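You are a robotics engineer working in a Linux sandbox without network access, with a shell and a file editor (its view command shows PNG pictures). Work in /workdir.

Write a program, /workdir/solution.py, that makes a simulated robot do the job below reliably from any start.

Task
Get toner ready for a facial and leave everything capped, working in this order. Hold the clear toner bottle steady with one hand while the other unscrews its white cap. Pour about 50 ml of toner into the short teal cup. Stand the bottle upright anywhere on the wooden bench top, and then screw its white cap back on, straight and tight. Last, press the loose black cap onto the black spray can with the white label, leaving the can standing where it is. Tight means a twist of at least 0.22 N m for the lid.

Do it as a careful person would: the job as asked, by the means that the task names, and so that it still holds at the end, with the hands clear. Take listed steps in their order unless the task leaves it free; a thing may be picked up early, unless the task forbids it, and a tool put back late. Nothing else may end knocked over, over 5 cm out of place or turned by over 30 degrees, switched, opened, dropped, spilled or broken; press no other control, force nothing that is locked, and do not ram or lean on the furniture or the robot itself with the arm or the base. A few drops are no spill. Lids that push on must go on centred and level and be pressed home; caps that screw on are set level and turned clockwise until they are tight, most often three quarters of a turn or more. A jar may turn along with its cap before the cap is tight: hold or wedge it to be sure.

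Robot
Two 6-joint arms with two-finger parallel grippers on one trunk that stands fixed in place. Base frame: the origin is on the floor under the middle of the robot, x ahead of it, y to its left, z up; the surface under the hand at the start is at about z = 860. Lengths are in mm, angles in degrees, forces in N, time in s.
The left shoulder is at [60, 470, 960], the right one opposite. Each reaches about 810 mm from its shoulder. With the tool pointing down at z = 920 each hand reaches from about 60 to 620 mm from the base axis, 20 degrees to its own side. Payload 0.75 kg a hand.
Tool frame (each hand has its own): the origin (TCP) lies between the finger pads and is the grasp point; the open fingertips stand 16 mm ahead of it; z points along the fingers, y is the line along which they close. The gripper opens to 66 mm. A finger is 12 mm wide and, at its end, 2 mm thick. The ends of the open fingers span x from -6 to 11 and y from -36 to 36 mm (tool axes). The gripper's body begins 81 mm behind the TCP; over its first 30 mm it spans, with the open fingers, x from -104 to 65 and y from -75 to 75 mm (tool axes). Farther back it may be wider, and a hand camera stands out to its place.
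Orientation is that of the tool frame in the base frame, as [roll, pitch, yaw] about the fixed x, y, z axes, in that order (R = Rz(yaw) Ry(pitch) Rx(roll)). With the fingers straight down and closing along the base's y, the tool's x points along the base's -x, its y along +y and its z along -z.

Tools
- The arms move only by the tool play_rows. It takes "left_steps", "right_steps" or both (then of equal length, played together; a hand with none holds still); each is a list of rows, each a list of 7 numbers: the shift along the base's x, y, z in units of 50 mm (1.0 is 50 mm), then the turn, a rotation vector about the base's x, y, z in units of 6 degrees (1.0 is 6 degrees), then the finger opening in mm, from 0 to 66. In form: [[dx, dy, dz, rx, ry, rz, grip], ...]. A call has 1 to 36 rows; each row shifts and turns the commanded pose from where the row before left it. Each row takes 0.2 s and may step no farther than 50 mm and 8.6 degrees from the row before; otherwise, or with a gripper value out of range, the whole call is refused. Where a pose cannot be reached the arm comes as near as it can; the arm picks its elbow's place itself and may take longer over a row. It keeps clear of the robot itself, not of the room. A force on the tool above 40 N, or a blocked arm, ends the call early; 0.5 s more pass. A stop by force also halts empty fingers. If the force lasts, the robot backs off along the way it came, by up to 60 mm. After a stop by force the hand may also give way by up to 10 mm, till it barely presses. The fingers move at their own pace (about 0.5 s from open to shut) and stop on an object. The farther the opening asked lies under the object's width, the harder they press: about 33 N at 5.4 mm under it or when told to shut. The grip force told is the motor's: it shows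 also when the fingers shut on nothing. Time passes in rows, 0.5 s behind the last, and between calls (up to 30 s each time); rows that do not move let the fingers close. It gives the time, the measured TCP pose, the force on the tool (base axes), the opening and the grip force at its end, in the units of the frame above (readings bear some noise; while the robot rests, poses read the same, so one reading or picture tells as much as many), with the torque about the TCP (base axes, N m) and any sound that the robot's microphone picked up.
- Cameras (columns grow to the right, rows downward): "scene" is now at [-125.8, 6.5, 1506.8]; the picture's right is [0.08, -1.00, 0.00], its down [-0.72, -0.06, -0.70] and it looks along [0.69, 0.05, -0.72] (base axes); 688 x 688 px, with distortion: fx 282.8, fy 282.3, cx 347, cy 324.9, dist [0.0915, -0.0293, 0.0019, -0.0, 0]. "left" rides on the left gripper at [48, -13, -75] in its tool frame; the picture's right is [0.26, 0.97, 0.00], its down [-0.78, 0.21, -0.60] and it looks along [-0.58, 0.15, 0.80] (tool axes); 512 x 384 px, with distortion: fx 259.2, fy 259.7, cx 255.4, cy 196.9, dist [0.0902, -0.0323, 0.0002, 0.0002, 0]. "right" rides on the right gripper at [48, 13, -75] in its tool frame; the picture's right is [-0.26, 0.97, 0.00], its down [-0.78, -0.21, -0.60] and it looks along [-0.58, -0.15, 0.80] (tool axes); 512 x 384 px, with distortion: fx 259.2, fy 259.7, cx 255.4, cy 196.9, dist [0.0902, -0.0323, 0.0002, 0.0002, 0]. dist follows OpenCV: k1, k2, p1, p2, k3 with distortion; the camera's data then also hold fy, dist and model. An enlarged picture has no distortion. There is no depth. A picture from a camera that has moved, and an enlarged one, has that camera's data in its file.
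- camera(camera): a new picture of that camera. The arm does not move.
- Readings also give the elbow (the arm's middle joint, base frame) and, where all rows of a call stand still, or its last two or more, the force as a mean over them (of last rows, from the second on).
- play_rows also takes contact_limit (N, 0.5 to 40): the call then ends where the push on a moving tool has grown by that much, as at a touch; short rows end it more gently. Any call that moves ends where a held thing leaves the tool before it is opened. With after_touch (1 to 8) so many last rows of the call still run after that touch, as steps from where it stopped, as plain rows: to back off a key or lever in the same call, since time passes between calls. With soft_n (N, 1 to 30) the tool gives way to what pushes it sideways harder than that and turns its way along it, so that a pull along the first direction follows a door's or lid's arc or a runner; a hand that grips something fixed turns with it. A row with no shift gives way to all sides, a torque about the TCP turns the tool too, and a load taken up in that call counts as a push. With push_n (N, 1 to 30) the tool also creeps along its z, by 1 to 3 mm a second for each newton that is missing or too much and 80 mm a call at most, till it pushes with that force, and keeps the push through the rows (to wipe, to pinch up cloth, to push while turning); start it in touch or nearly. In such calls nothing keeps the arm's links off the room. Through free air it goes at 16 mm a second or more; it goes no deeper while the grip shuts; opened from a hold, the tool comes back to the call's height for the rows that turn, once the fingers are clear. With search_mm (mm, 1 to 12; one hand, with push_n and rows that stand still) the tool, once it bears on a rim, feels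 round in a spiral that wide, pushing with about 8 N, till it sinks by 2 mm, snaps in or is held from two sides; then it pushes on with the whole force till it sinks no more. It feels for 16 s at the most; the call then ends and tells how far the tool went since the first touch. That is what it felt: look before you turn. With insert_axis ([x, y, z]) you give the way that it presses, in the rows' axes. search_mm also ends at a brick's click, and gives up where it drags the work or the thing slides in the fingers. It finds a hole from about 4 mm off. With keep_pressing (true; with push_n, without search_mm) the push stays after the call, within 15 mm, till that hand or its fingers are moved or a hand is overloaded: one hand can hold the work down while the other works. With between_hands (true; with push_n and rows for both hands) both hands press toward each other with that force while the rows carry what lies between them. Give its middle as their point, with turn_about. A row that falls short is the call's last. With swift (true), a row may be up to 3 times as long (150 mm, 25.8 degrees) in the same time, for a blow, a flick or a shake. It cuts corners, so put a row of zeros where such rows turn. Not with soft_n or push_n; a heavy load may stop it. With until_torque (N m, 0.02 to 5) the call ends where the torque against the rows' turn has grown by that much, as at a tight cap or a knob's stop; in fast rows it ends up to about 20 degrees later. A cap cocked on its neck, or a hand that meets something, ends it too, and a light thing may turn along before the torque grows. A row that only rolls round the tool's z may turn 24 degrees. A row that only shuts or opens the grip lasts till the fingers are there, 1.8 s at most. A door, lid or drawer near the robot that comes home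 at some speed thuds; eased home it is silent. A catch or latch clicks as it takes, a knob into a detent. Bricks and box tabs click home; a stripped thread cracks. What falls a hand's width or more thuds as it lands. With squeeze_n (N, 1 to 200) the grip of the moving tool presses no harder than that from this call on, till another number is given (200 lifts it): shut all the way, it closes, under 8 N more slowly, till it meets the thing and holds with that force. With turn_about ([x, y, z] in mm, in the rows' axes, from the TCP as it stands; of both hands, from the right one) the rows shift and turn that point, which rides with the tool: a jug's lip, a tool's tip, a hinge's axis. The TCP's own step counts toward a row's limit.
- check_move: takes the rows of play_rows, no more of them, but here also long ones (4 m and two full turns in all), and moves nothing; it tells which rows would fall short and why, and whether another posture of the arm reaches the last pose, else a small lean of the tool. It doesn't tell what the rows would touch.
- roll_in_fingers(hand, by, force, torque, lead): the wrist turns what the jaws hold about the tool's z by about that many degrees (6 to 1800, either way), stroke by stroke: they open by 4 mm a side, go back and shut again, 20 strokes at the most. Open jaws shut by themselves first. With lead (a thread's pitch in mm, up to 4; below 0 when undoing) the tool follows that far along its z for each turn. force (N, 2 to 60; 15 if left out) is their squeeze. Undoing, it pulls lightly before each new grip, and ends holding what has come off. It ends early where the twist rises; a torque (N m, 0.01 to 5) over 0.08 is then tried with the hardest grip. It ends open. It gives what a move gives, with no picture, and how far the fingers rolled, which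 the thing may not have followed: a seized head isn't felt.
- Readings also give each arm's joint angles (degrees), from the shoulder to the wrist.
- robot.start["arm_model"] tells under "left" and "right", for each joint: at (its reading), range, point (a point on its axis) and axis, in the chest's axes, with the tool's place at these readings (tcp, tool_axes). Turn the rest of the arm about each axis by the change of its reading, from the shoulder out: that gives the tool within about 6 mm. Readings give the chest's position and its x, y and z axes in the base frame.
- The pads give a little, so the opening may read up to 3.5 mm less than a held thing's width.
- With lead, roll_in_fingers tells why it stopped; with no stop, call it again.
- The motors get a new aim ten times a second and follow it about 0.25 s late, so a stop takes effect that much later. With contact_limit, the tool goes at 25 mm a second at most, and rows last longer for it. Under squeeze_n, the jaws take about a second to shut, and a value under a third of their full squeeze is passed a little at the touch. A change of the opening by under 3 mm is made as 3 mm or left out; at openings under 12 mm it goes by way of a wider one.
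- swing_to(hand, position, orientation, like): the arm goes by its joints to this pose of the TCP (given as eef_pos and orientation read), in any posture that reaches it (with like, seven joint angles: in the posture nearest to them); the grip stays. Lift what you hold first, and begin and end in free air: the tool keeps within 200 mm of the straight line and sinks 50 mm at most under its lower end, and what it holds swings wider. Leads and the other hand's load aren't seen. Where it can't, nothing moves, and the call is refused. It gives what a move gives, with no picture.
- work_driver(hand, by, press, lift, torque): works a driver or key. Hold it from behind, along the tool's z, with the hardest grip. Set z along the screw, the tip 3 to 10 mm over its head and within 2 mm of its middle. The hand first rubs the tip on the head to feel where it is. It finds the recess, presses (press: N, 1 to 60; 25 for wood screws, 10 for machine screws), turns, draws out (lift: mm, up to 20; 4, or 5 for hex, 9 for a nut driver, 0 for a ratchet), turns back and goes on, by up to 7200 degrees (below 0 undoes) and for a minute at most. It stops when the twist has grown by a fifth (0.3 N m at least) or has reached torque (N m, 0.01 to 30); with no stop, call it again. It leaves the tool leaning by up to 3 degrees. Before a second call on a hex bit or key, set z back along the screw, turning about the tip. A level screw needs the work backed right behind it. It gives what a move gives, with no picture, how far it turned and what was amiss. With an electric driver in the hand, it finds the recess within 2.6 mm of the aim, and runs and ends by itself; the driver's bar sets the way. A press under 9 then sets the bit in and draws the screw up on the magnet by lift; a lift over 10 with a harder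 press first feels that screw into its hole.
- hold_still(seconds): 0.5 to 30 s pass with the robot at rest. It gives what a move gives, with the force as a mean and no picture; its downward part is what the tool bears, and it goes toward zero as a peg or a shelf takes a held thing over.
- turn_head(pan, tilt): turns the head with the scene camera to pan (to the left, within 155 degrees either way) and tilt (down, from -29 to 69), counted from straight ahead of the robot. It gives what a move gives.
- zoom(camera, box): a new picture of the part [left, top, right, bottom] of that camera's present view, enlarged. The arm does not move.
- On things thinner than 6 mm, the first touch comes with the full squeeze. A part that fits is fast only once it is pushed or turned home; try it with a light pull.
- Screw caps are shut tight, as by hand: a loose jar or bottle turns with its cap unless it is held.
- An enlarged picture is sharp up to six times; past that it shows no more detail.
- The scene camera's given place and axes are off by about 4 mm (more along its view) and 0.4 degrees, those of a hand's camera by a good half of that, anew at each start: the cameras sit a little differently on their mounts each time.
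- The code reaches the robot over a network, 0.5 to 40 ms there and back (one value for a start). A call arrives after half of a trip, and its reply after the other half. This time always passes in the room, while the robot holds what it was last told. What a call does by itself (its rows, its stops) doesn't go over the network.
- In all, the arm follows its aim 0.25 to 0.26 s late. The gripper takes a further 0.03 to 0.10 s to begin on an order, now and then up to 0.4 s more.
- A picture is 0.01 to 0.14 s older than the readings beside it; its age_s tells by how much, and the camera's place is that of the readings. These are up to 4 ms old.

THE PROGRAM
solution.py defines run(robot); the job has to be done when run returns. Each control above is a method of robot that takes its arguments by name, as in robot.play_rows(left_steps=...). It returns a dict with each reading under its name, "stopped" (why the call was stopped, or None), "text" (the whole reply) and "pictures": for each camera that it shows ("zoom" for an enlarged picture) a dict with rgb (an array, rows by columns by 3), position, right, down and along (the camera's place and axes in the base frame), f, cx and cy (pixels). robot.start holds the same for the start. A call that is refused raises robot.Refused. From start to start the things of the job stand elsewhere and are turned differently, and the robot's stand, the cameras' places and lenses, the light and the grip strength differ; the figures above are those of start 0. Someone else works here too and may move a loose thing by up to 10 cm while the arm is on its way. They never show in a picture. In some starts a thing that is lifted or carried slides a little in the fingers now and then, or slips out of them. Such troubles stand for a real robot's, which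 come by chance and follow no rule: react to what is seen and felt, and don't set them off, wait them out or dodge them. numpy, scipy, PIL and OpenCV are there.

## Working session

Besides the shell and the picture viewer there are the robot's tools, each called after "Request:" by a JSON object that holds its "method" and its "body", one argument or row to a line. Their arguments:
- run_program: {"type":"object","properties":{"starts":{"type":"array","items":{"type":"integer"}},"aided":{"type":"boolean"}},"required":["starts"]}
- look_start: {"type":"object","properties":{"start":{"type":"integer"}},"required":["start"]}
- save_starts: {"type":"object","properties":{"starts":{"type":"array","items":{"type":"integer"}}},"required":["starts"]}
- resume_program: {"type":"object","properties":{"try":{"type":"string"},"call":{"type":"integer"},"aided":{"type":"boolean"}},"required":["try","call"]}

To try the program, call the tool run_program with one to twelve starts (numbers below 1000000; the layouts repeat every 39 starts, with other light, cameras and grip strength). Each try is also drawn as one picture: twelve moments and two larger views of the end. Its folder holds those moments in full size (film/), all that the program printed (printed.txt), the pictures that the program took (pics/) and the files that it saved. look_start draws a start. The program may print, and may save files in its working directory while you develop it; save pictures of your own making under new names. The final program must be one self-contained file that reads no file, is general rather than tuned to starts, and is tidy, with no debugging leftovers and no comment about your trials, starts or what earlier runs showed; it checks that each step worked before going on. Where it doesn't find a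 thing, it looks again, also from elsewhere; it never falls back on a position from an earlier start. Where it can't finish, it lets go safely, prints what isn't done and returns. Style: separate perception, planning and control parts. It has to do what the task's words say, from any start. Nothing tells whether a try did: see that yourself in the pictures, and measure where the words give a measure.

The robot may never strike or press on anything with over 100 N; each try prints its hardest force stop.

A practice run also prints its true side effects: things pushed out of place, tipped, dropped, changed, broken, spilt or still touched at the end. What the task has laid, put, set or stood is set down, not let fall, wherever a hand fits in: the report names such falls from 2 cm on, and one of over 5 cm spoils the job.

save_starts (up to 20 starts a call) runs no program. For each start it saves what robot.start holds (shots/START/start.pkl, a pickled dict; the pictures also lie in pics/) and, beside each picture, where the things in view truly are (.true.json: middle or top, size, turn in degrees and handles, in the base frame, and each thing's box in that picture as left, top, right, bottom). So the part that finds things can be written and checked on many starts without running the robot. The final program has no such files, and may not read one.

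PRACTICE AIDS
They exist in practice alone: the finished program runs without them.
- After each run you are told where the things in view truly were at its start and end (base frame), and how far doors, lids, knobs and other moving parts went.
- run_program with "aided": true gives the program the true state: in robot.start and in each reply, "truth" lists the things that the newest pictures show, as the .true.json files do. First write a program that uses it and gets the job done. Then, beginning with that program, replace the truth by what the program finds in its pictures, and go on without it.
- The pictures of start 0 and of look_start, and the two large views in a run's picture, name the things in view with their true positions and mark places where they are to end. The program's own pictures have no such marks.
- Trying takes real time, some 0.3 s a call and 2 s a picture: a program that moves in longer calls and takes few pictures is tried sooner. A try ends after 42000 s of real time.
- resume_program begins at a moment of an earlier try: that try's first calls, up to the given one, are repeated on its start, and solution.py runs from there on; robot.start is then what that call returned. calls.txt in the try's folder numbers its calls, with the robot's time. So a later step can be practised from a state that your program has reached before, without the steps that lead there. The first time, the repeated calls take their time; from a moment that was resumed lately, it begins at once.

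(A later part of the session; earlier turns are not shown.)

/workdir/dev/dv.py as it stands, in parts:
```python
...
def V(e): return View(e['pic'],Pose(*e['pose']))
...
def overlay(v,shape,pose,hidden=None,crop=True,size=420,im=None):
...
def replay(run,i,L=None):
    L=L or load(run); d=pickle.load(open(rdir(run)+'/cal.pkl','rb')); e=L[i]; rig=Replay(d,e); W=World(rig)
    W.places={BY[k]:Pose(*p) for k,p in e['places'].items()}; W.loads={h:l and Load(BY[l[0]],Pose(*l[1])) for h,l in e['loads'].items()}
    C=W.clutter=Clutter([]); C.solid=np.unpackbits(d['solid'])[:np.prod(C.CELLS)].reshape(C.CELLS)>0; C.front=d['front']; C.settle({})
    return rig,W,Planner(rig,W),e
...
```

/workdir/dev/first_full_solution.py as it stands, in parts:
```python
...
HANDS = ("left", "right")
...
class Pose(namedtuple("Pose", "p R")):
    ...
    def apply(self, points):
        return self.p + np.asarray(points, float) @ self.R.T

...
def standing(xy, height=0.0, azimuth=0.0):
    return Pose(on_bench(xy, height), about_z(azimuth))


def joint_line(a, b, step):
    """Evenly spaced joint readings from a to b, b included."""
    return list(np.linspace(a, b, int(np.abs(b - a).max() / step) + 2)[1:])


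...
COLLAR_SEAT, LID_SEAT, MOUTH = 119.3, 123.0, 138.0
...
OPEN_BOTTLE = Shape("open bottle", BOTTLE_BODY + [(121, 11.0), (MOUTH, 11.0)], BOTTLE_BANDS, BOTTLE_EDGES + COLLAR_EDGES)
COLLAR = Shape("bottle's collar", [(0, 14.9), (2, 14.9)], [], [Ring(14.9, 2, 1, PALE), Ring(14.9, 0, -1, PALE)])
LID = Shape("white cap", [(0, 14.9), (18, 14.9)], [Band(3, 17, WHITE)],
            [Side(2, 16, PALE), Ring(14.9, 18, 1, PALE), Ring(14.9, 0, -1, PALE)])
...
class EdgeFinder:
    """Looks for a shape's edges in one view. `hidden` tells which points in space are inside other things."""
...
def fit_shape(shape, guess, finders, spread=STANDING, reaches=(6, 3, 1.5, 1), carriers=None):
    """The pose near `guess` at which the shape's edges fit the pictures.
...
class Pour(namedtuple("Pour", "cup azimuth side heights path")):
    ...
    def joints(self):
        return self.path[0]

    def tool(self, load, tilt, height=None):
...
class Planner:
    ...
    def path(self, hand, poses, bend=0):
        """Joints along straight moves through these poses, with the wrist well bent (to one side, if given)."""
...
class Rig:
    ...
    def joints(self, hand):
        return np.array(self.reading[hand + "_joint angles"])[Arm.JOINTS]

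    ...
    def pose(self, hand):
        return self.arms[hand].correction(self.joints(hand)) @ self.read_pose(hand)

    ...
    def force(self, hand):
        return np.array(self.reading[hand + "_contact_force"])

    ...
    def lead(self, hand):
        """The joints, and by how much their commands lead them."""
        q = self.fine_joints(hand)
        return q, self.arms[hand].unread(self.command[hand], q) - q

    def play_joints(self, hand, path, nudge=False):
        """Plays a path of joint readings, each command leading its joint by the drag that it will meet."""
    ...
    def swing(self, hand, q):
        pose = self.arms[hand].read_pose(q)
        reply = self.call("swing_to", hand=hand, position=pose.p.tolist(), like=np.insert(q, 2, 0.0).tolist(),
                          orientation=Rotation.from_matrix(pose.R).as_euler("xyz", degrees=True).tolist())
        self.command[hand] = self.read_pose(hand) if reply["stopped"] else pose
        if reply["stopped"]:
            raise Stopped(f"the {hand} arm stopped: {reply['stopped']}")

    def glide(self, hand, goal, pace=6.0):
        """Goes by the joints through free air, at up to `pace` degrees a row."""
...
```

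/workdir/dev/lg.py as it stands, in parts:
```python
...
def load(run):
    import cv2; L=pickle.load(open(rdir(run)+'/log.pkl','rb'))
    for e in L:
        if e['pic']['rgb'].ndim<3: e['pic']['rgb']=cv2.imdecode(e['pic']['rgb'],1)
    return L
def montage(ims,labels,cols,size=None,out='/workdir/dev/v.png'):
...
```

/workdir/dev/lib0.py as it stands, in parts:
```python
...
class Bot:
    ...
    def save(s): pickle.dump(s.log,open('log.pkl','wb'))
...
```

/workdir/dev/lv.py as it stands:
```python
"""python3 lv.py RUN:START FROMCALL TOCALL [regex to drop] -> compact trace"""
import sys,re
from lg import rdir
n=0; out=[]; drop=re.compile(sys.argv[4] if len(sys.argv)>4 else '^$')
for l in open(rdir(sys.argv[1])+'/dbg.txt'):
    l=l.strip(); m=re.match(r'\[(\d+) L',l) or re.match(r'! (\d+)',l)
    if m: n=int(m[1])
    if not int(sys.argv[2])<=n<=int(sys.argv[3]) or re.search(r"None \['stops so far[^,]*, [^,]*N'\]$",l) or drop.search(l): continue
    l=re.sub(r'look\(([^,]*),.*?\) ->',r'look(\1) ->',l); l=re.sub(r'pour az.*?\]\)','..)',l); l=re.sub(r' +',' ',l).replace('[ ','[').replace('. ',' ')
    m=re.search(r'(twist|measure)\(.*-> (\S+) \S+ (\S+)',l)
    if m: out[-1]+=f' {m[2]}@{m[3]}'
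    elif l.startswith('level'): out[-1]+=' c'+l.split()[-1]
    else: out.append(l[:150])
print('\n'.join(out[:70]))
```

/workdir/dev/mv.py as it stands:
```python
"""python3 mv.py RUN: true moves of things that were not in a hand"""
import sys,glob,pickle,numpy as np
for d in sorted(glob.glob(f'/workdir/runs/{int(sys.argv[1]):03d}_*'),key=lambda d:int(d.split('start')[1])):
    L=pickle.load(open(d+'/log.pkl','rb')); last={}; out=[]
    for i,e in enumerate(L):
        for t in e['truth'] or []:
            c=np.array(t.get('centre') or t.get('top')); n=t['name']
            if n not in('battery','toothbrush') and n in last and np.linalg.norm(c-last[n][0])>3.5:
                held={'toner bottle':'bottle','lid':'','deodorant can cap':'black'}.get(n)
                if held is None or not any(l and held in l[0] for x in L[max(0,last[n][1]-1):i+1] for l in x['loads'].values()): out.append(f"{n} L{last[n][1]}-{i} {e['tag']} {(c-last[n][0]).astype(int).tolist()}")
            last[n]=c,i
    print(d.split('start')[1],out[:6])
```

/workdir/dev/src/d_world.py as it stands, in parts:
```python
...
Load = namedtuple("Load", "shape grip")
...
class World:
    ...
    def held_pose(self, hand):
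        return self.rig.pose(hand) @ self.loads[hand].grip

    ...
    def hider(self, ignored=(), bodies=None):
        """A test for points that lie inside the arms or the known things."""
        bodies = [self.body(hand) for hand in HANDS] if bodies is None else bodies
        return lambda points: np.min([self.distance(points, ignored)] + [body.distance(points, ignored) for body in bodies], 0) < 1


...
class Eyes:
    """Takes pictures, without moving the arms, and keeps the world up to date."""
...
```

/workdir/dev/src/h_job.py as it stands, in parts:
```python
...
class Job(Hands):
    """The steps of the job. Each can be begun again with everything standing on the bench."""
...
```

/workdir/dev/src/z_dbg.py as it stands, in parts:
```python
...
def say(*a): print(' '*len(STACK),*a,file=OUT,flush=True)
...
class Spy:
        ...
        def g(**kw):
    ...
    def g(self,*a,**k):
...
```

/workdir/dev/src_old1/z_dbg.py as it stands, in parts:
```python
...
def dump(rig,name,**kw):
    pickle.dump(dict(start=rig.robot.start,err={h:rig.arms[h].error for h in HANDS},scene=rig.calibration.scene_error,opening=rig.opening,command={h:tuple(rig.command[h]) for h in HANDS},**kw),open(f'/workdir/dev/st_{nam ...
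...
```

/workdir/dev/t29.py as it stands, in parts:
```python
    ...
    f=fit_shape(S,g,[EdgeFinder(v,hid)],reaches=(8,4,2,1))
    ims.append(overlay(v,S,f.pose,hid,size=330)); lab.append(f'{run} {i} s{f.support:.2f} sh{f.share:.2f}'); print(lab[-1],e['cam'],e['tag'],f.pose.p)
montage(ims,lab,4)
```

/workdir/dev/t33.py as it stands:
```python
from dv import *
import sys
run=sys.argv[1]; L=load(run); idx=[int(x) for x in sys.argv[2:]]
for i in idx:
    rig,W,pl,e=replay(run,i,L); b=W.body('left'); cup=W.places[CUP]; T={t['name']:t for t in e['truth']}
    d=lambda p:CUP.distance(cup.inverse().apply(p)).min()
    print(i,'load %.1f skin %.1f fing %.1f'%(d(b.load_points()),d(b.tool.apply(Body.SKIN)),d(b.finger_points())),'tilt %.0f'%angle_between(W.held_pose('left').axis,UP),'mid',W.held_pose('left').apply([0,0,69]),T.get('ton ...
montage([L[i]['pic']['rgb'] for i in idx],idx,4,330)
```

View /workdir/dev/v.png

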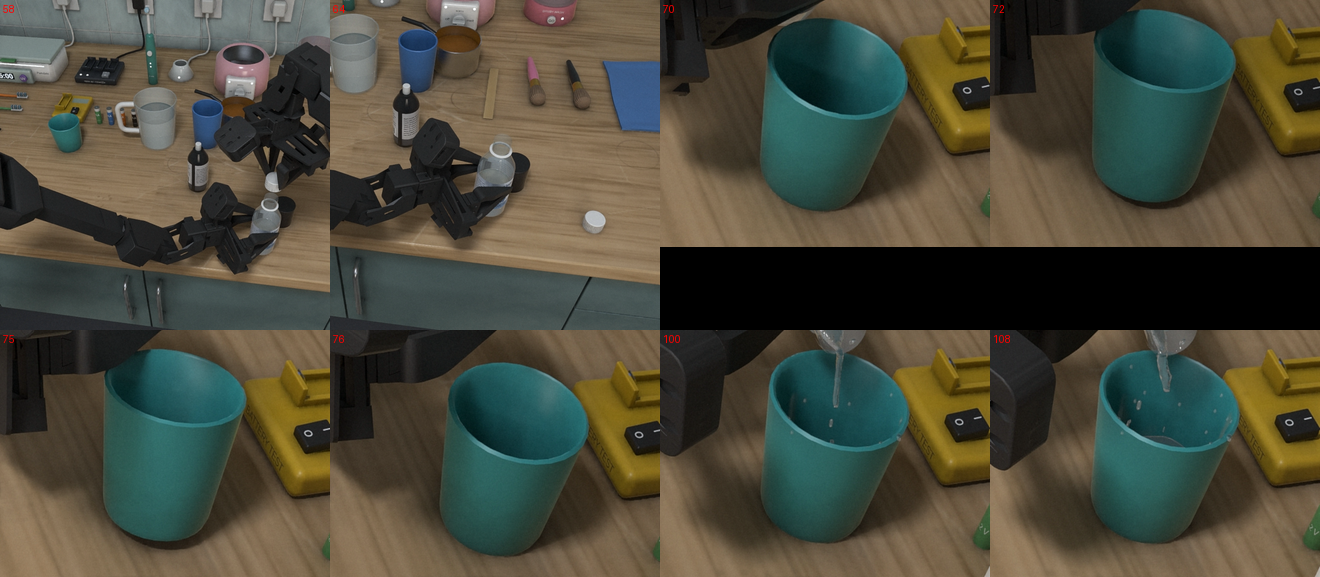

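```bash
cd /workdir/dev; cat mk.sh; cat e0.py | head
cat > e22.py <<'E'
def run(robot):
    job=J[0]=Job(Spy(robot)); rig=job.rig; h='right'; arm=rig.arms[h]; D=[]
    rig.swing('left',job.PARKED); rig.swing(h,np.array([40,-10,90,4,43,100.]))
    for q2 in (90,70,58,50,43,36,30):
        base=np.array([40,50-q2*.7,q2,4,43,100.]); cur=base.copy()
        try:
            rig.glide(h,np.r_[base[0],min(base[1],rig.joints(h)[1])-1,q2-1,base[3:]],3); rig.glide(h,base,3)
            for d1,d2 in((-1,-1),(1,1),(-1,1),(1,-1)):
                cur=cur+[0,3*d1,3*d2,0,0,0]; rig.play_joints(h,joint_line(rig.joints(h),cur,1.5)); q,l=rig.lead(h)
                D.append((q,l,rig.force(h),rig.reading[h+'_torque'])); say(q2,d1,d2,q[1:3],np.round(l[1:3],2).tolist(),rig.force(h),'%.0f'%np.linalg.norm(rig.force(h)))
        except Stopped as e: say('stop',q2,rig.joints(h))
    pickle.dump((D,robot.start),open('f.pkl','wb'))
E
sh mk.sh e22.py
```

```text
cd /workdir/dev; cat src/[a-y]_*.py src/z_dbg.py $1 > ../solution.py; python3 -c "import ast;ast.parse(open('../solution.py').read())"
```

Request:
{"method": "run_program", "body": {
  "starts": [4,8],
  "aided": true
}}

```text
start 4: the program ran to its end; ended at 56 s after 44 calls; force stops 1, the hardest at 40 N; side effects: none; picture: runs/031_start4/film.png
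truly, at the start (base frame, mm): toner bottle middle [481.0, 150.0, 929.0], turned 31.0 degrees; mixing cup middle [444.0, 264.0, 895.0], turned 173.0 degrees; deodorant can middle [364.0, 12.0, 921.0], turned -154.0 degrees; lid middle [481.0, 150.0, 992.0], turned 31.0 degrees; deodorant can cap middle [380.0, -150.0, 884.0], turned -90.0 degrees; measuring jug middle [596.0, 173.0, 920.0], turned -80.0 degrees; rinsing beaker middle [610.0, 30.0, 910.0], turned -90.0 degrees; wax spatula middle [600.0, -115.0, 861.0], turned -94.0 degrees; battery middle [650.0, 219.0, 885.0], turned -90.0 degrees; battery middle [650.0, 251.0, 885.0], turned -90.0 degrees; battery middle [650.0, 283.0, 885.0], turned -90.0 degrees; battery middle [650.0, 315.0, 885.0], turned -90.0 degrees
truly, at the end (base frame, mm): toner bottle middle [481.0, 150.0, 929.0], turned 31.0 degrees; mixing cup middle [444.0, 264.0, 895.0], turned 173.0 degrees; care bench top top [660.0, 120.0, 860.0], turned -90.0 degrees; deodorant can middle [364.0, 12.0, 921.0], turned -154.0 degrees; lid middle [481.0, 150.0, 992.0], turned 31.0 degrees; essential oil bottle middle [909.0, 46.0, 1392.0], turned -110.0 degrees; heel cream tube middle [924.0, -129.0, 1435.0], turned -87.0 degrees; essential oil bottle middle [913.0, 97.0, 1392.0], turned -82.0 degrees; rinsing beaker middle [610.0, 30.0, 910.0], turned -90.0 degrees; essential oil bottle middle [912.0, 144.0, 1392.0], turned -110.0 degrees; toothpaste tube middle [921.0, -212.0, 1435.0], turned -77.0 degrees; essential oil bottle middle [959.0, 44.0, 1392.0], turned -74.0 degrees; essential oil bottle middle [955.0, 97.0, 1392.0], turned -71.0 degrees; wax pot middle [692.0, -6.0, 898.0], turned -110.0 degrees; essential oil bottle middle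 [909.0, 197.0, 1392.0], turned -94.0 degrees; measuring jug middle [596.0, 173.0, 920.0], turned -80.0 degrees

start 8: the program ran to its end; ended at 59 s after 45 calls; force stops 0; side effects: none; picture: runs/031_start8/film.png
truly, at the start (base frame, mm): toner bottle middle [382.0, 11.0, 929.0], turned -147.0 degrees; mixing cup middle [545.0, 309.0, 895.0], turned 158.0 degrees; care bench top top [660.0, 70.0, 860.0], turned -90.0 degrees; deodorant can middle [307.0, -38.0, 921.0], turned 91.0 degrees; lid middle [382.0, 11.0, 992.0], turned -147.0 degrees; deodorant can cap middle [380.0, -200.0, 884.0], turned -90.0 degrees; measuring jug middle [596.0, 123.0, 920.0], turned -80.0 degrees; rinsing beaker middle [610.0, -20.0, 910.0], turned -90.0 degrees; wax spatula middle [600.0, -165.0, 861.0], turned -94.0 degrees
truly, at the end (base frame, mm): toner bottle middle [382.0, 11.0, 929.0], turned -147.0 degrees; mixing cup middle [545.0, 309.0, 895.0], turned 158.0 degrees; care bench top top [660.0, 70.0, 860.0], turned -90.0 degrees; deodorant can middle [307.0, -38.0, 921.0], turned 91.0 degrees; lid middle [382.0, 11.0, 992.0], turned -147.0 degrees; essential oil bottle middle [909.0, -4.0, 1392.0], turned -110.0 degrees; essential oil bottle middle [913.0, 47.0, 1392.0], turned -82.0 degrees; toothpaste tube middle [921.0, -101.0, 1435.0], turned -98.0 degrees; essential oil bottle middle [912.0, 94.0, 1392.0], turned -110.0 degrees; essential oil bottle middle [909.0, 147.0, 1392.0], turned -94.0 degrees; heel cream tube middle [924.0, -179.0, 1435.0], turned -87.0 degrees; rinsing beaker middle [610.0, -20.0, 910.0], turned -90.0 degrees; essential oil bottle middle [959.0, -6.0, 1392.0], turned -74.0 degrees; essential oil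 bottle middle [955.0, 47.0, 1392.0], turned -71.0 degrees; measuring jug middle [596.0, 123.0, 920.0], turned -80.0 degrees; essential oil bottle middle [954.0, 98.0, 1392.0], turned -101.0 degrees
```

```bash
cd /workdir; paste <(grep -v "stops so" runs/031_start4/dbg.txt | sed -E 's/ +/ /g' | cut -c1-70) <(sed -E 's/ +/ /g' runs/031_start8/dbg.txt | cut -c1-70) | head -32
```

```text
 90 -1 -1 [-15.7 87.1] [-1.71, -0.83] [-0.3 0.4 -9.8] 10	 90 -1 -1 [-15.6 87. ] [-1.81, -0.78] [ 3. 0. -5.1] 6
 90 1 1 [-13.4 90.5] [0.39, -0.53] [0.1 1.7 8.1] 8	 90 1 1 [-13.1 89.9] [0.04, 0.04] [ 0.8 -1.2 7.1] 7
 90 -1 1 [-15.8 92.9] [-1.58, 0.04] [11.7 7.5 10.3] 17	 90 -1 1 [-15.6 92.8] [-1.8, 0.14] [ 9.8 10.2 9. ] 17
 90 1 -1 [-13.3 90.4] [0.24, -1.12] [ -8.6 -8.8 -13. ] 18	 90 1 -1 [-13.1 90.1] [0.03, -0.88] [ -8.1 -8. -10.2] 15
 70 -1 -1 [-2.1 67.7] [-1.67, -1.44] [-0.2 -0.2 -9.7] 10	 70 -1 -1 [-1.6 67.1] [-2.13, -0.81] [ 0.3 2.7 -6.7] 7
 70 1 1 [ 1. 69.9] [-0.12, 0.08] [1.3 3. 8. ] 9	 70 1 1 [ 1.1 69.5] [-0.22, 0.42] [ 2.2 -1.1 4.9] 5
 70 -1 1 [-1.9 73.3] [-1.89, -0.3] [14.9 10.6 13.7] 23	 70 -1 1 [-1.6 72.7] [-2.2, 0.28] [13.9 10.2 12. ] 21
 70 1 -1 [ 0.6 71.1] [0.26, -1.8] [-12.7 -11.6 -13.9] 22	 70 1 -1 [ 0.8 70.3] [0.01, -1.01] [-12.2 -9.4 -13. ] 20
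 58 -1 -1 [ 6.4 55.2] [-2.01, -0.96] [-1.3 0.5 -9.9] 10	 58 -1 -1 [ 6.6 55.2] [-2.2, -0.92] [ 2.5 0.5 -5.8] 6
 58 1 1 [ 9.2 57.6] [-0.07, 0.39] [ 3.6 1.4 10.5] 11	 58 1 1 [ 9.2 58.4] [-0.05, -0.47] [-0.8 1.4 7. ] 7
 58 -1 1 [ 6.7 60.6] [-2.36, 0.33] [17. 15.1 16.8] 28	 58 -1 1 [ 6.4 61.5] [-2.03, -0.52] [15.8 13.5 11.1] 24
 58 1 -1 [ 9. 58.8] [0.18, -1.51] [-14. -13.1 -14.8] 24	 58 1 -1 [ 8.8 59. ] [0.33, -1.79] [-13.4 -12. -11.9] 22
 50 -1 -1 [11.7 48.2] [-1.79, -1.94] [ 2.6 2.6 -5.8] 7	 50 -1 -1 [12.4 46.3] [-2.54, -0.04] [-1. -0.3 -9.9] 10
 50 1 1 [14.7 50.6] [0.04, -0.59] [3. 2.9 9. ] 10	 50 1 1 [15. 49.8] [-0.32, 0.21] [1.3 1.9 8.8] 9
 50 -1 1 [12.2 52.7] [-2.4, 0.24] [19.6 15.1 16.1] 30	 50 -1 1 [12.6 52.6] [-2.73, 0.41] [18.9 14.5 15.1] 28
 50 1 -1 [14.4 50.9] [0.27, -1.65] [-17.6 -14.5 -17.1] 29	 50 1 -1 [14.7 50.3] [-0.03, -1.08] [-14.4 -13.8 -14.8] 25
 43 -1 -1 [16.7 40.4] [-2.03, -1.2] [ 0.7 -1.8 -9.9] 10	 43 -1 -1 [17.3 39.6] [-2.63, -0.36] [ 2. 2.2 -7.6] 8
 43 1 1 [19. 44.1] [0.56, -1.14] [3.6 3.2 9.6] 11	 43 1 1 [19.7 43.4] [-0.12, -0.44] [1.1 2. 8. ] 8
 43 -1 1 [16.7 46.2] [-2.05, -0.23] [20.3 16.9 16.5] 31	 43 -1 1 [17.2 46.3] [-2.53, -0.34] [18.9 17.1 16.4] 30
 43 1 -1 [19.4 43.8] [0.19, -1.52] [-20.1 -16.1 -19.2] 32	 43 1 -1 [19.9 43. ] [-0.29, -0.75] [-17.9 -16.3 -17.4] 30
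 36 -1 -1 [21.8 33.1] [-2.34, -0.85] [ -2.3 -0.7 -11.5] 12	 36 -1 -1 [22.4 31.9] [-2.88, 0.29] [ 0.8 -0.8 -9. ] 9
 36 1 1 [23.7 37.7] [0.79, -1.73] [ 5.7 3.6 11.5] 13	 36 1 1 [24.5 36.4] [-0.03, -0.39] [1.5 2.2 7.6] 8
 36 -1 1 [21.3 39.9] [-1.83, -0.91] [21.5 19. 16.9] 33	 36 -1 1 [22.1 39. ] [-2.68, -0.09] [20.7 18.9 16.3] 32
 36 1 -1 [24.4 36.4] [0.07, -1.17] [-22.6 -17.2 -22. ] 36	 36 1 -1 [24.3 36.8] [0.13, -1.5] [-17.6 -16.1 -16.6] 29
 30 -1 -1 [26.5 25. ] [-2.9, 1.19] [21.9 18.6 21.4] 36	 30 -1 -1 [26.7 25.4] [-3.07, 0.81] [20.2 16.6 17.1] 31
 30 1 1 [28.3 31.4] [0.33, -1.39] [ 5.4 4.9 11.5] 14	 30 1 1 [29.2 29.1] [-0.56, 0.81] [1.4 1. 5.4] 6
 ! 44 play_rows stopped in row 2 (right hand): the force on the tool p	 30 -1 1 [26.2 33. ] [-2.63, -0.08] [22.6 19. 16.4] 34
 stop 30 [ 40.1 26.6 33.3 4.1 42. 100. ]	 30 1 -1 [28.8 30.1] [-0.21, -0.82] [-19. -17.1 -17.5] 31
```

```bash
cd /workdir/dev
python3 lv.py 30:3 95 137 'stops so|doubtful' | cut -c1-210; for s in 6 9 7; do echo "== $s"; grep -A40 "seat_lid()" ../runs/030_start$s/dbg.txt | grep -E "collar|check_grip|lid_height|lid_az" | sed -E 's/ +/ /g; s/look\(([^,]*),.*\) ->/look(\1) ->/; s/\[ /[/g; s/check_grip.*-> //' | uniq | cut -c1-125 | head -14; done
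```

```text
[103 L44 t143] unscrew()
L45 look(white cap) -> [309.6 -60 123 ] true[310 -61 133.]
L47 close(right,white cap) -> None right [309.9 -60.4 142.4] F[10.2 18.6 5 ] w28.0 ff32.9
L47 close(right,white cap) -> None right [308.9 -60.9 147.3] F[1.2 1.9 0 ] w27.8 ff33.0
L47 close(right,white cap) -> None right [310.3 -61 145.5] F[0.4 -0.5 -0.2] w27.8 ff32.8
L47 lid_comes_off() -> True right [310.4 -60.6 165.8] F[-8.9 -16.1 -8.2] w27.8 ff32.6 left [310 -61.6 77.2] F[1.3 -2.9 -3.6] w47.6 ff32.9
[136 L47 t185] lift(right,20)
L48 check_grip(right,(scene)) -> True grip[0.5 -0.2 9.8] tilt0.6 mid[311.2 -60.6 183.1] true[311 -61 184.]
== 6
 L128 look(bottle's collar) -> [364.7 -62.4 119.3] trueNone 
 L129 lid_azimuth([364.7 -62.4 979.3]) -> right q[55. 35. 39. -4. 107. -89.] [364.7 -62.4 161.9] az-217 
 L132 True grip[-0.5 0.7 21.5] tilt1.5 mid[364. -63.3 180.6] true[358. -65. 181.] 
 L133 look(bottle's collar) -> [363.3 -63.4 119.3] trueNone 
 L134 True grip[-0.5 1. 21.5] tilt0.2 mid[364.6 -63.1 151.3] true[359. -64. 152.] 
 L134 lid_height() -> 137.58 right [363.5 -62.8 159.1] F[14. 22. 9.5] w27.8 ff31.8 
 L135 True grip[-0.1 0.7 21.1] tilt0.5 mid[362.8 -62.9 147. ] true[357. -64. 147.] 
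 L136 look(bottle's collar) -> [363.3 -63.5 119.3] trueNone 
 L137 True grip[-0.5 0.6 21.1] tilt0.4 mid[363. -62.7 152.7] true[358. -64. 153.] 
 L137 lid_height() -> 137.53 right [364. -64.2 158.7] F[13.1 19.5 9.9] w27.8 ff31.7 
 L138 True grip[-0.3 0.5 20.7] tilt0.3 mid[363.2 -64.1 147. ] true[358. -65. 147.] 
 L139 look(bottle's collar) -> [363.4 -63.5 119.3] trueNone 
 L140 True grip[-0.5 0.7 20.7] tilt0.1 mid[362.8 -63.5 155.6] true[358. -65. 156.] 
 L140 lid_height() -> 138.17 right [363.9 -63.5 158.8] F[14.8 20.4 8.9] w27.8 ff31.5 
== 9
 L115 look(bottle's collar) -> [371.9 -60.8 119.3] trueNone 
 L116 lid_azimuth([371.9 -60.8 979.3]) -> right q[53. 35. 39. 1. 106. -139.] [371. -61. 161.2] az-167 
 L119 True grip[-1.9 0.3 22.4] tilt2.2 mid[370. -62.3 171.4] true[366. -59. 172.] 
 L120 look(bottle's collar) -> [372. -60.6 119.3] trueNone 
 L121 True grip[-1.2 1.7 22.4] tilt0.1 mid[372.9 -61.9 152. ] true[369. -57. 153.] 
 L121 lid_height() -> 141.21 right [372. -59.5 163.7] F[13.5 18.6 14.1] w28.5 ff33.1 
 L122 True grip[1.1 2.8 25.7] tilt1.0 mid[374.9 -61.5 147.1] true[368. -56. 151.] 
 L123 look(bottle's collar) -> [371.4 -59.6 119.3] trueNone 
 L124 True grip[1.9 2.9 25.7] tilt0.3 mid[372.5 -60.4 153.7] true[365. -55. 158.] 
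 L124 lid_height() -> 140.33 right [367.3 -57.6 165.9] F[13.2 20.5 15. ] w28.5 ff32.9 
 L125 True grip[3.5 4. 28. ] tilt1.0 mid[372.9 -60.1 147.1] true[363. -54. 154.] 
 L126 look(bottle's collar) -> [372.2 -59.6 119.3] trueNone 
 L127 True grip[3.9 3.7 28. ] tilt0.4 mid[372. -59.7 153.5] true[362. -54. 160.] 
 L127 lid_height() -> 140.39 right [365.8 -56.7 168.2] F[15.6 20.3 12.8] w28.5 ff33.0 
== 7
 L142 look(bottle's collar) -> [318.4 -60.6 119.3] trueNone 
 L143 lid_azimuth([318.4 -60.6 979.3]) -> right q[57. 26. 54. 1. 100. -143.] [318.1 -60.7 159.1] az-162 
 L146 False grip[0.2 -0. 18.1] tilt0.2 mid[319. -60.2 178.8] true[314. -59. 176.] 
 L147 look(bottle's collar) -> [319.4 -60.6 119.3] trueNone 
 L148 True grip[-4.6 1.1 18.3] tilt0.2 mid[313.9 -63.7 152.2] true[313. -60. 150.] 
 L148 lid_height() -> 140.53 right [323.3 -57.8 159. ] F[8.4 12.3 20.4] w28.6 ff33.1 
 L149 True grip[-3. 1.9 20.8] tilt1.4 mid[321.3 -60.2 147.1] true[319. -56. 147.] 
 L150 look(bottle's collar) -> [319.1 -59.7 119.3] trueNone 
 L151 True grip[-2.7 2.1 20.8] tilt0.2 mid[319.2 -60.7 152.3] true[317. -56. 152.] 
 L151 lid_height() -> 138.17 right [320.6 -56.6 159.1] F[8.7 14.9 15.6] w28.6 ff33.0 
 L152 True grip[-2.8 2.3 21. ] tilt0.9 mid[318.8 -59.4 147. ] true[316. -55. 147.] 
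 L153 look(bottle's collar) -> [319.1 -59.8 119.3] trueNone 
 L154 True grip[-2.6 2.3 21. ] tilt0.4 mid[319.4 -59.6 151.6] true[316. -55. 152.] 
 L154 lid_height() -> 131.33 right [320.2 -56.6 152.3] F[12.4 21. 6.3] w28.6 ff32.6 
```

```bash
cd /workdir/dev; cat > t34.py <<'E'
from dv import *
import sys
ims=[];lab=[]
for run,i in eval(sys.argv[1]):
    L=load(run); rig,W,pl,e=replay(run,i,L); v=V(e); h=[h for h in HANDS[::-1] if W.loads[h]][0]; S,g=W.loads[h]; hid=W.hider((S,)); tool=rig.pose(h)
    f=fit_shape(S,g,[EdgeFinder(v,hid)],Eyes.SLIDE,(10,5,2.5,1.5,1),[tool])
    ims.append(overlay(v,S,tool@f.pose,hid,size=260)); lab.append(f'{run} {i} s{f.support:.2f} sh{f.share:.2f}'); print(lab[-1],e['cam'],e['tag'],g.p,f.pose.p)
montage(ims,lab,5)
E
python3 t34.py "[('30:7',144),('30:7',145),('30:7',147),('30:9',117),('30:9',118),('30:9',120),('30:6',130),('30:6',131),('30:3',49),('30:11',155),('30:6',178),('30:7',181),('30:7',182),('30:6',158),('30:6',159)]"
```

```text
30:7 144 s1.00 sh0.58 scene_zoom 334:recap/seat_lid/check_grip [ 0.24 -0.03 18.14] [-4.82  0.69 18.97]
30:7 145 s0.58 sh0.53 right_zoom 335:recap/seat_lid/check_grip [ 0.24 -0.03 18.14] [ 0.25 -0.61 18.16]
30:7 147 s1.00 sh0.56 scene_zoom 338:recap/seat_lid/check_grip [ 0.24 -0.03 18.14] [-4.99  0.72 18.42]
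30:9 117 s1.00 sh0.54 scene_zoom 295:recap/seat_lid/check_grip [ 0.76 -0.04 20.21] [-3.18  0.68 21.41]
30:9 118 s0.70 sh0.62 right_zoom 296:recap/seat_lid/check_grip [ 0.76 -0.04 20.21] [ 0.87 -0.15 19.13]
30:9 120 s1.00 sh0.44 scene_zoom 306:recap/seat_lid/check_grip [-1.94  0.35 22.44] [-3.4   0.73 20.  ]
30:6 130 s1.00 sh0.57 scene_zoom 312:recap/seat_lid/check_grip [-0.15 -0.01 20.93] [ 0.51  0.17 23.49]
30:6 131 s0.80 sh0.64 right_zoom 313:recap/seat_lid/check_grip [-0.15 -0.01 20.93] [-0.31  0.43 20.98]
30:3 49 s0.00 sh0.00 scene_zoom 143:uncap/set_down/doubtful [ 0.46 -0.2   9.77] [ 0.46 -0.2   9.77]Traceback (most recent call last):
  File "/workdir/dev/t34.py", line 5, in <module>
    L=load(run); rig,W,pl,e=replay(run,i,L); v=V(e); h=[h for h in HANDS[::-1] if W.loads[h]][0]; S,g=W.loads[h]; hid=W.hider((S,)); tool=rig.pose(h)
                                                       ~~~~~~~~~~~~~~~~~~~~~~~~~~~~~~~~~~~~~~^^^
IndexError: list index out of range
```

View /workdir/dev/v.png

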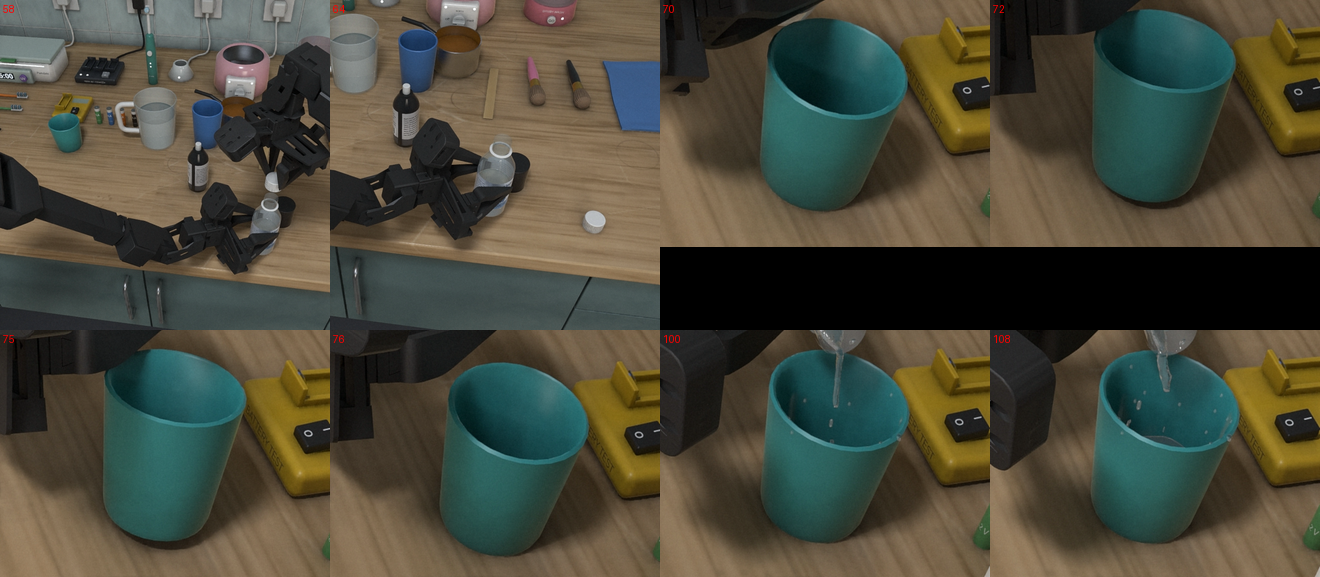

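```bash
cd /workdir/dev; python3 t34.py "[('30:7',144),('30:7',145),('30:7',147),('30:9',117),('30:9',118),('30:6',130),('30:6',131),('30:6',178),('30:7',181),('30:7',182)]" | cut -c1-10,50-140 | tail -3; python3 - <<'E'
import sys; sys.path.insert(0,'/workdir/dev')
from dv import *
ims=[load(r)[i]['pic']['rgb'] for r,i in (('30:7',145),('30:9',118),('30:6',131))]
a=np.array(Image.open('/workdir/dev/v.png')); b=np.hstack([cv2.resize(i,(433,325)) for i in ims]); b=np.pad(b,((0,0),(0,a.shape[1]-b.shape[1]),(0,0)))
Image.fromarray(np.vstack([a,b])).save('/workdir/dev/v.png')
E
```

```text
30:9 118 sid/check_grip [ 0.76 -0.04 20.21] [ 0.87 -0.15 19.13]
30:6 130 sid/check_grip [-0.15 -0.01 20.93] [ 0.51  0.17 23.49]
30:6 131 sid/check_grip [-0.15 -0.01 20.93] [-0.31  0.43 20.98]Traceback (most recent call last):
  File "/workdir/dev/t34.py", line 5, in <module>
    L=load(run); rig,W,pl,e=replay(run,i,L); v=V(e); h=[h for h in HANDS[::-1] if W.loads[h]][0]; S,g=W.loads[h]; hid=W.hider((S,)); tool=rig.pose(h)
                                                       ~~~~~~~~~~~~~~~~~~~~~~~~~~~~~~~~~~~~~~^^^
IndexError: list index out of range
```

View /workdir/dev/v.png

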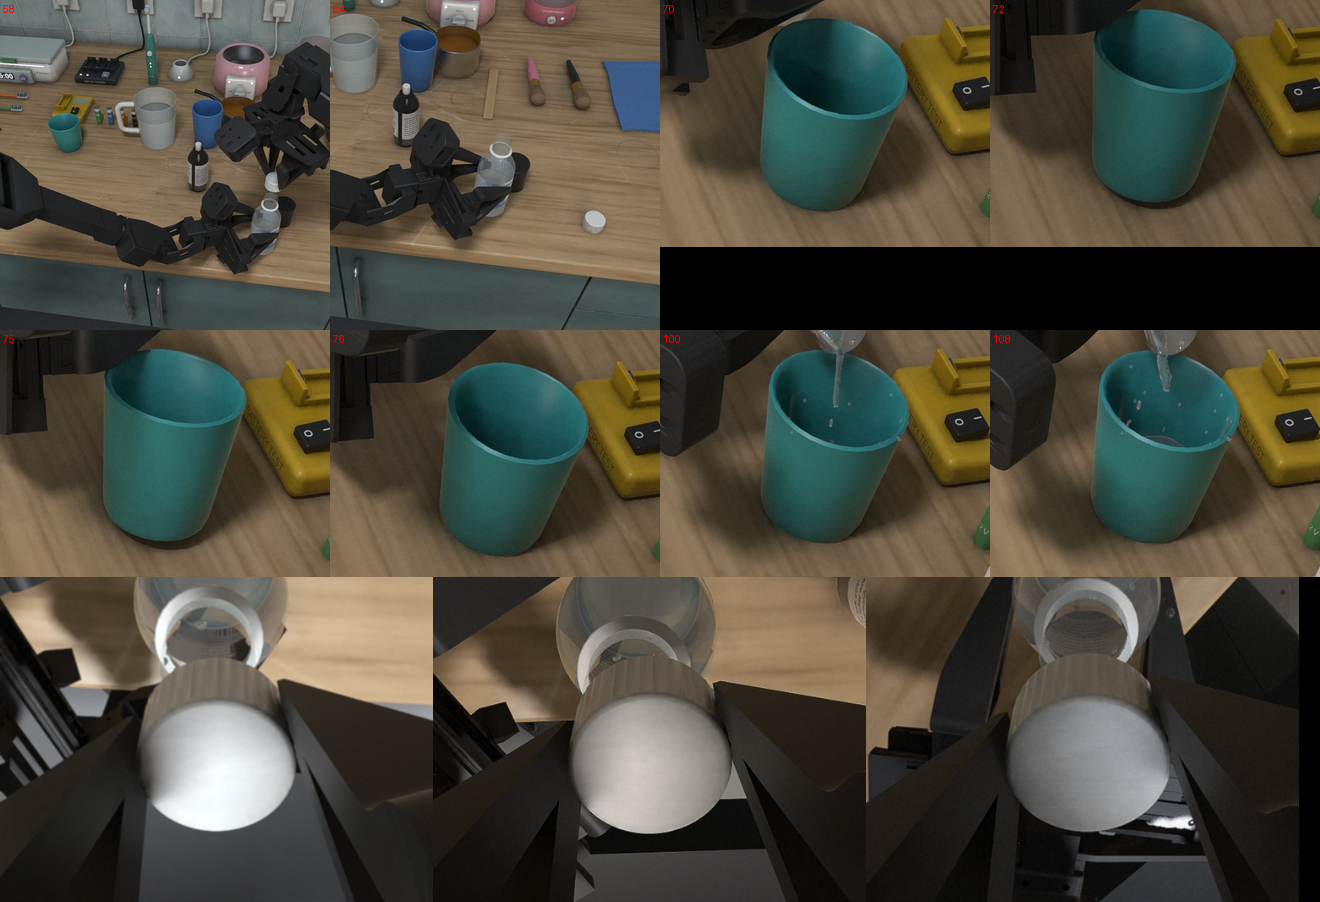

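```bash
cd /workdir/dev; cat > t35.py <<'E'
from dv import *
ims=[];lab=[]
for run in [f'30:{s}' for s in (1,2,3,5,6,7,8,9,10,11)]+['29']:
    L=load(run); i=[i for i,e in enumerate(L) if e['cam']=='right_zoom' and 'seat_lid' in e['tag']][0]
    rig,W,pl,e=replay(run,i,L); v=V(e); g=W.loads['right'].grip; tool=rig.pose('right'); T={t['name']:np.array(t['centre']) for x in L[i-1:i+1] for t in x['truth'] if 'centre' in t}
    f=fit_shape(LID,g,[EdgeFinder(v,W.hider((LID,OPEN_BOTTLE)))],(2.5,.7,2,1,3),(6,3,1.5,1),[tool]); W.loads['right']=Load(LID,f.pose); hid=W.hider((OPEN_BOTTLE,))
    g0=standing(W.held_pose('left').p,COLLAR_SEAT); c=fit_shape(COLLAR,g0,[EdgeFinder(v,hid)],(6,6,2,.7,.7),(8,4,2,1))
    vs=V(L[i-1]); fs=fit_shape(LID,g,[EdgeFinder(vs,W.hider((LID,)))],Eyes.SLIDE,(10,5,2.5,1.5,1),[tool]); cs=fit_shape(COLLAR,g0,[EdgeFinder(vs,hid)],(6,6,.5,.7,.7),(8,4,2,1))
    tr=(T['lid']-T['toner bottle'])-[0,0,COLLAR_SEAT-69]
    print(run,'s%.2f %.2f sh%.2f'%(f.support,c.support,c.share),'grip',(f.pose.p-g.p).round(1),'dz%.1f'%(c.pose.p-g0.p)[2],'hand err',((tool@f.pose).apply([0,0,9])-c.pose.p-tr).round(1),'scene err',((tool@fs.pose).apply([0,0,9])-cs.pose.p-tr).round(1),'%.2f'%cs.share)
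    ims+=[overlay(v,LID,tool@f.pose,W.hider((LID,OPEN_BOTTLE)),size=210),overlay(v,COLLAR,c.pose,hid,size=210)]; lab+=[run,'']
montage(ims,lab,6)
E
python3 t35.py
```

```text
30:1 s0.89 0.83 sh0.44 grip [-0.4  0.1  1.1] dz0.2 hand err [ 2.3 -1.5  5.8] scene err [-3.9  0.2  5.5] 1.00
30:2 s0.76 0.93 sh0.60 grip [-0.9 -0.7 -1.4] dz0.2 hand err [1.7 0.4 2.1] scene err [ 1.  -0.2  0.5] 0.90
30:3 s0.78 0.70 sh0.52 grip [-1.1  0.5  1.2] dz0.1 hand err [ 3.3 -1.   4.6] scene err [-0.5 -0.   3.7] 1.00
30:5 s0.84 0.97 sh0.63 grip [-1.4 -0.3  0.2] dz-0.1 hand err [ 0.3  0.4 -0.8] scene err [-0.   0.2  0.6] 1.00
30:6 s0.80 0.94 sh0.54 grip [-0.2  0.4  0. ] dz0.2 hand err [ 0.9  1.5 -0.1] scene err [ 3.3  0.7 -2.4] 1.00
30:7 s0.55 0.75 sh0.62 grip [ 0.2 -0.5 -0.1] dz0.6 hand err [2.7 0.6 4.3] scene err [-3.6  1.1  3.9] 1.00
30:8 s0.81 1.00 sh0.60 grip [-1.1  0.9  1.8] dz0.6 hand err [ 0.5 -0.8  1.9] scene err [ 0.3 -0.8  0.8] 1.00
30:9 s0.62 0.55 sh0.42 grip [-0.1 -0.2 -0.7] dz0.2 hand err [ 6.4 -2.9 11.1] scene err [-8.2  0.5  9.4] 1.00
30:10 s0.90 0.94 sh0.62 grip [-0.1  0.7  0.7] dz0.1 hand err [ 0.6  1.1 -0. ] scene err [0.9 0.5 0.9] 1.00
30:11 s0.67 0.76 sh0.58 grip [-1.4 -0.7 -0.6] dz0.3 hand err [ 2.8 -0.9  7.7] scene err [-5.5  0.7  7.7] 1.00
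29 s0.90 0.82 sh0.62 grip [-0.1 -0.   0.5] dz-0.1 hand err [ 0.4  0.1 -0.5] scene err [ 2.4 -0.4 -2. ] 1.00
```

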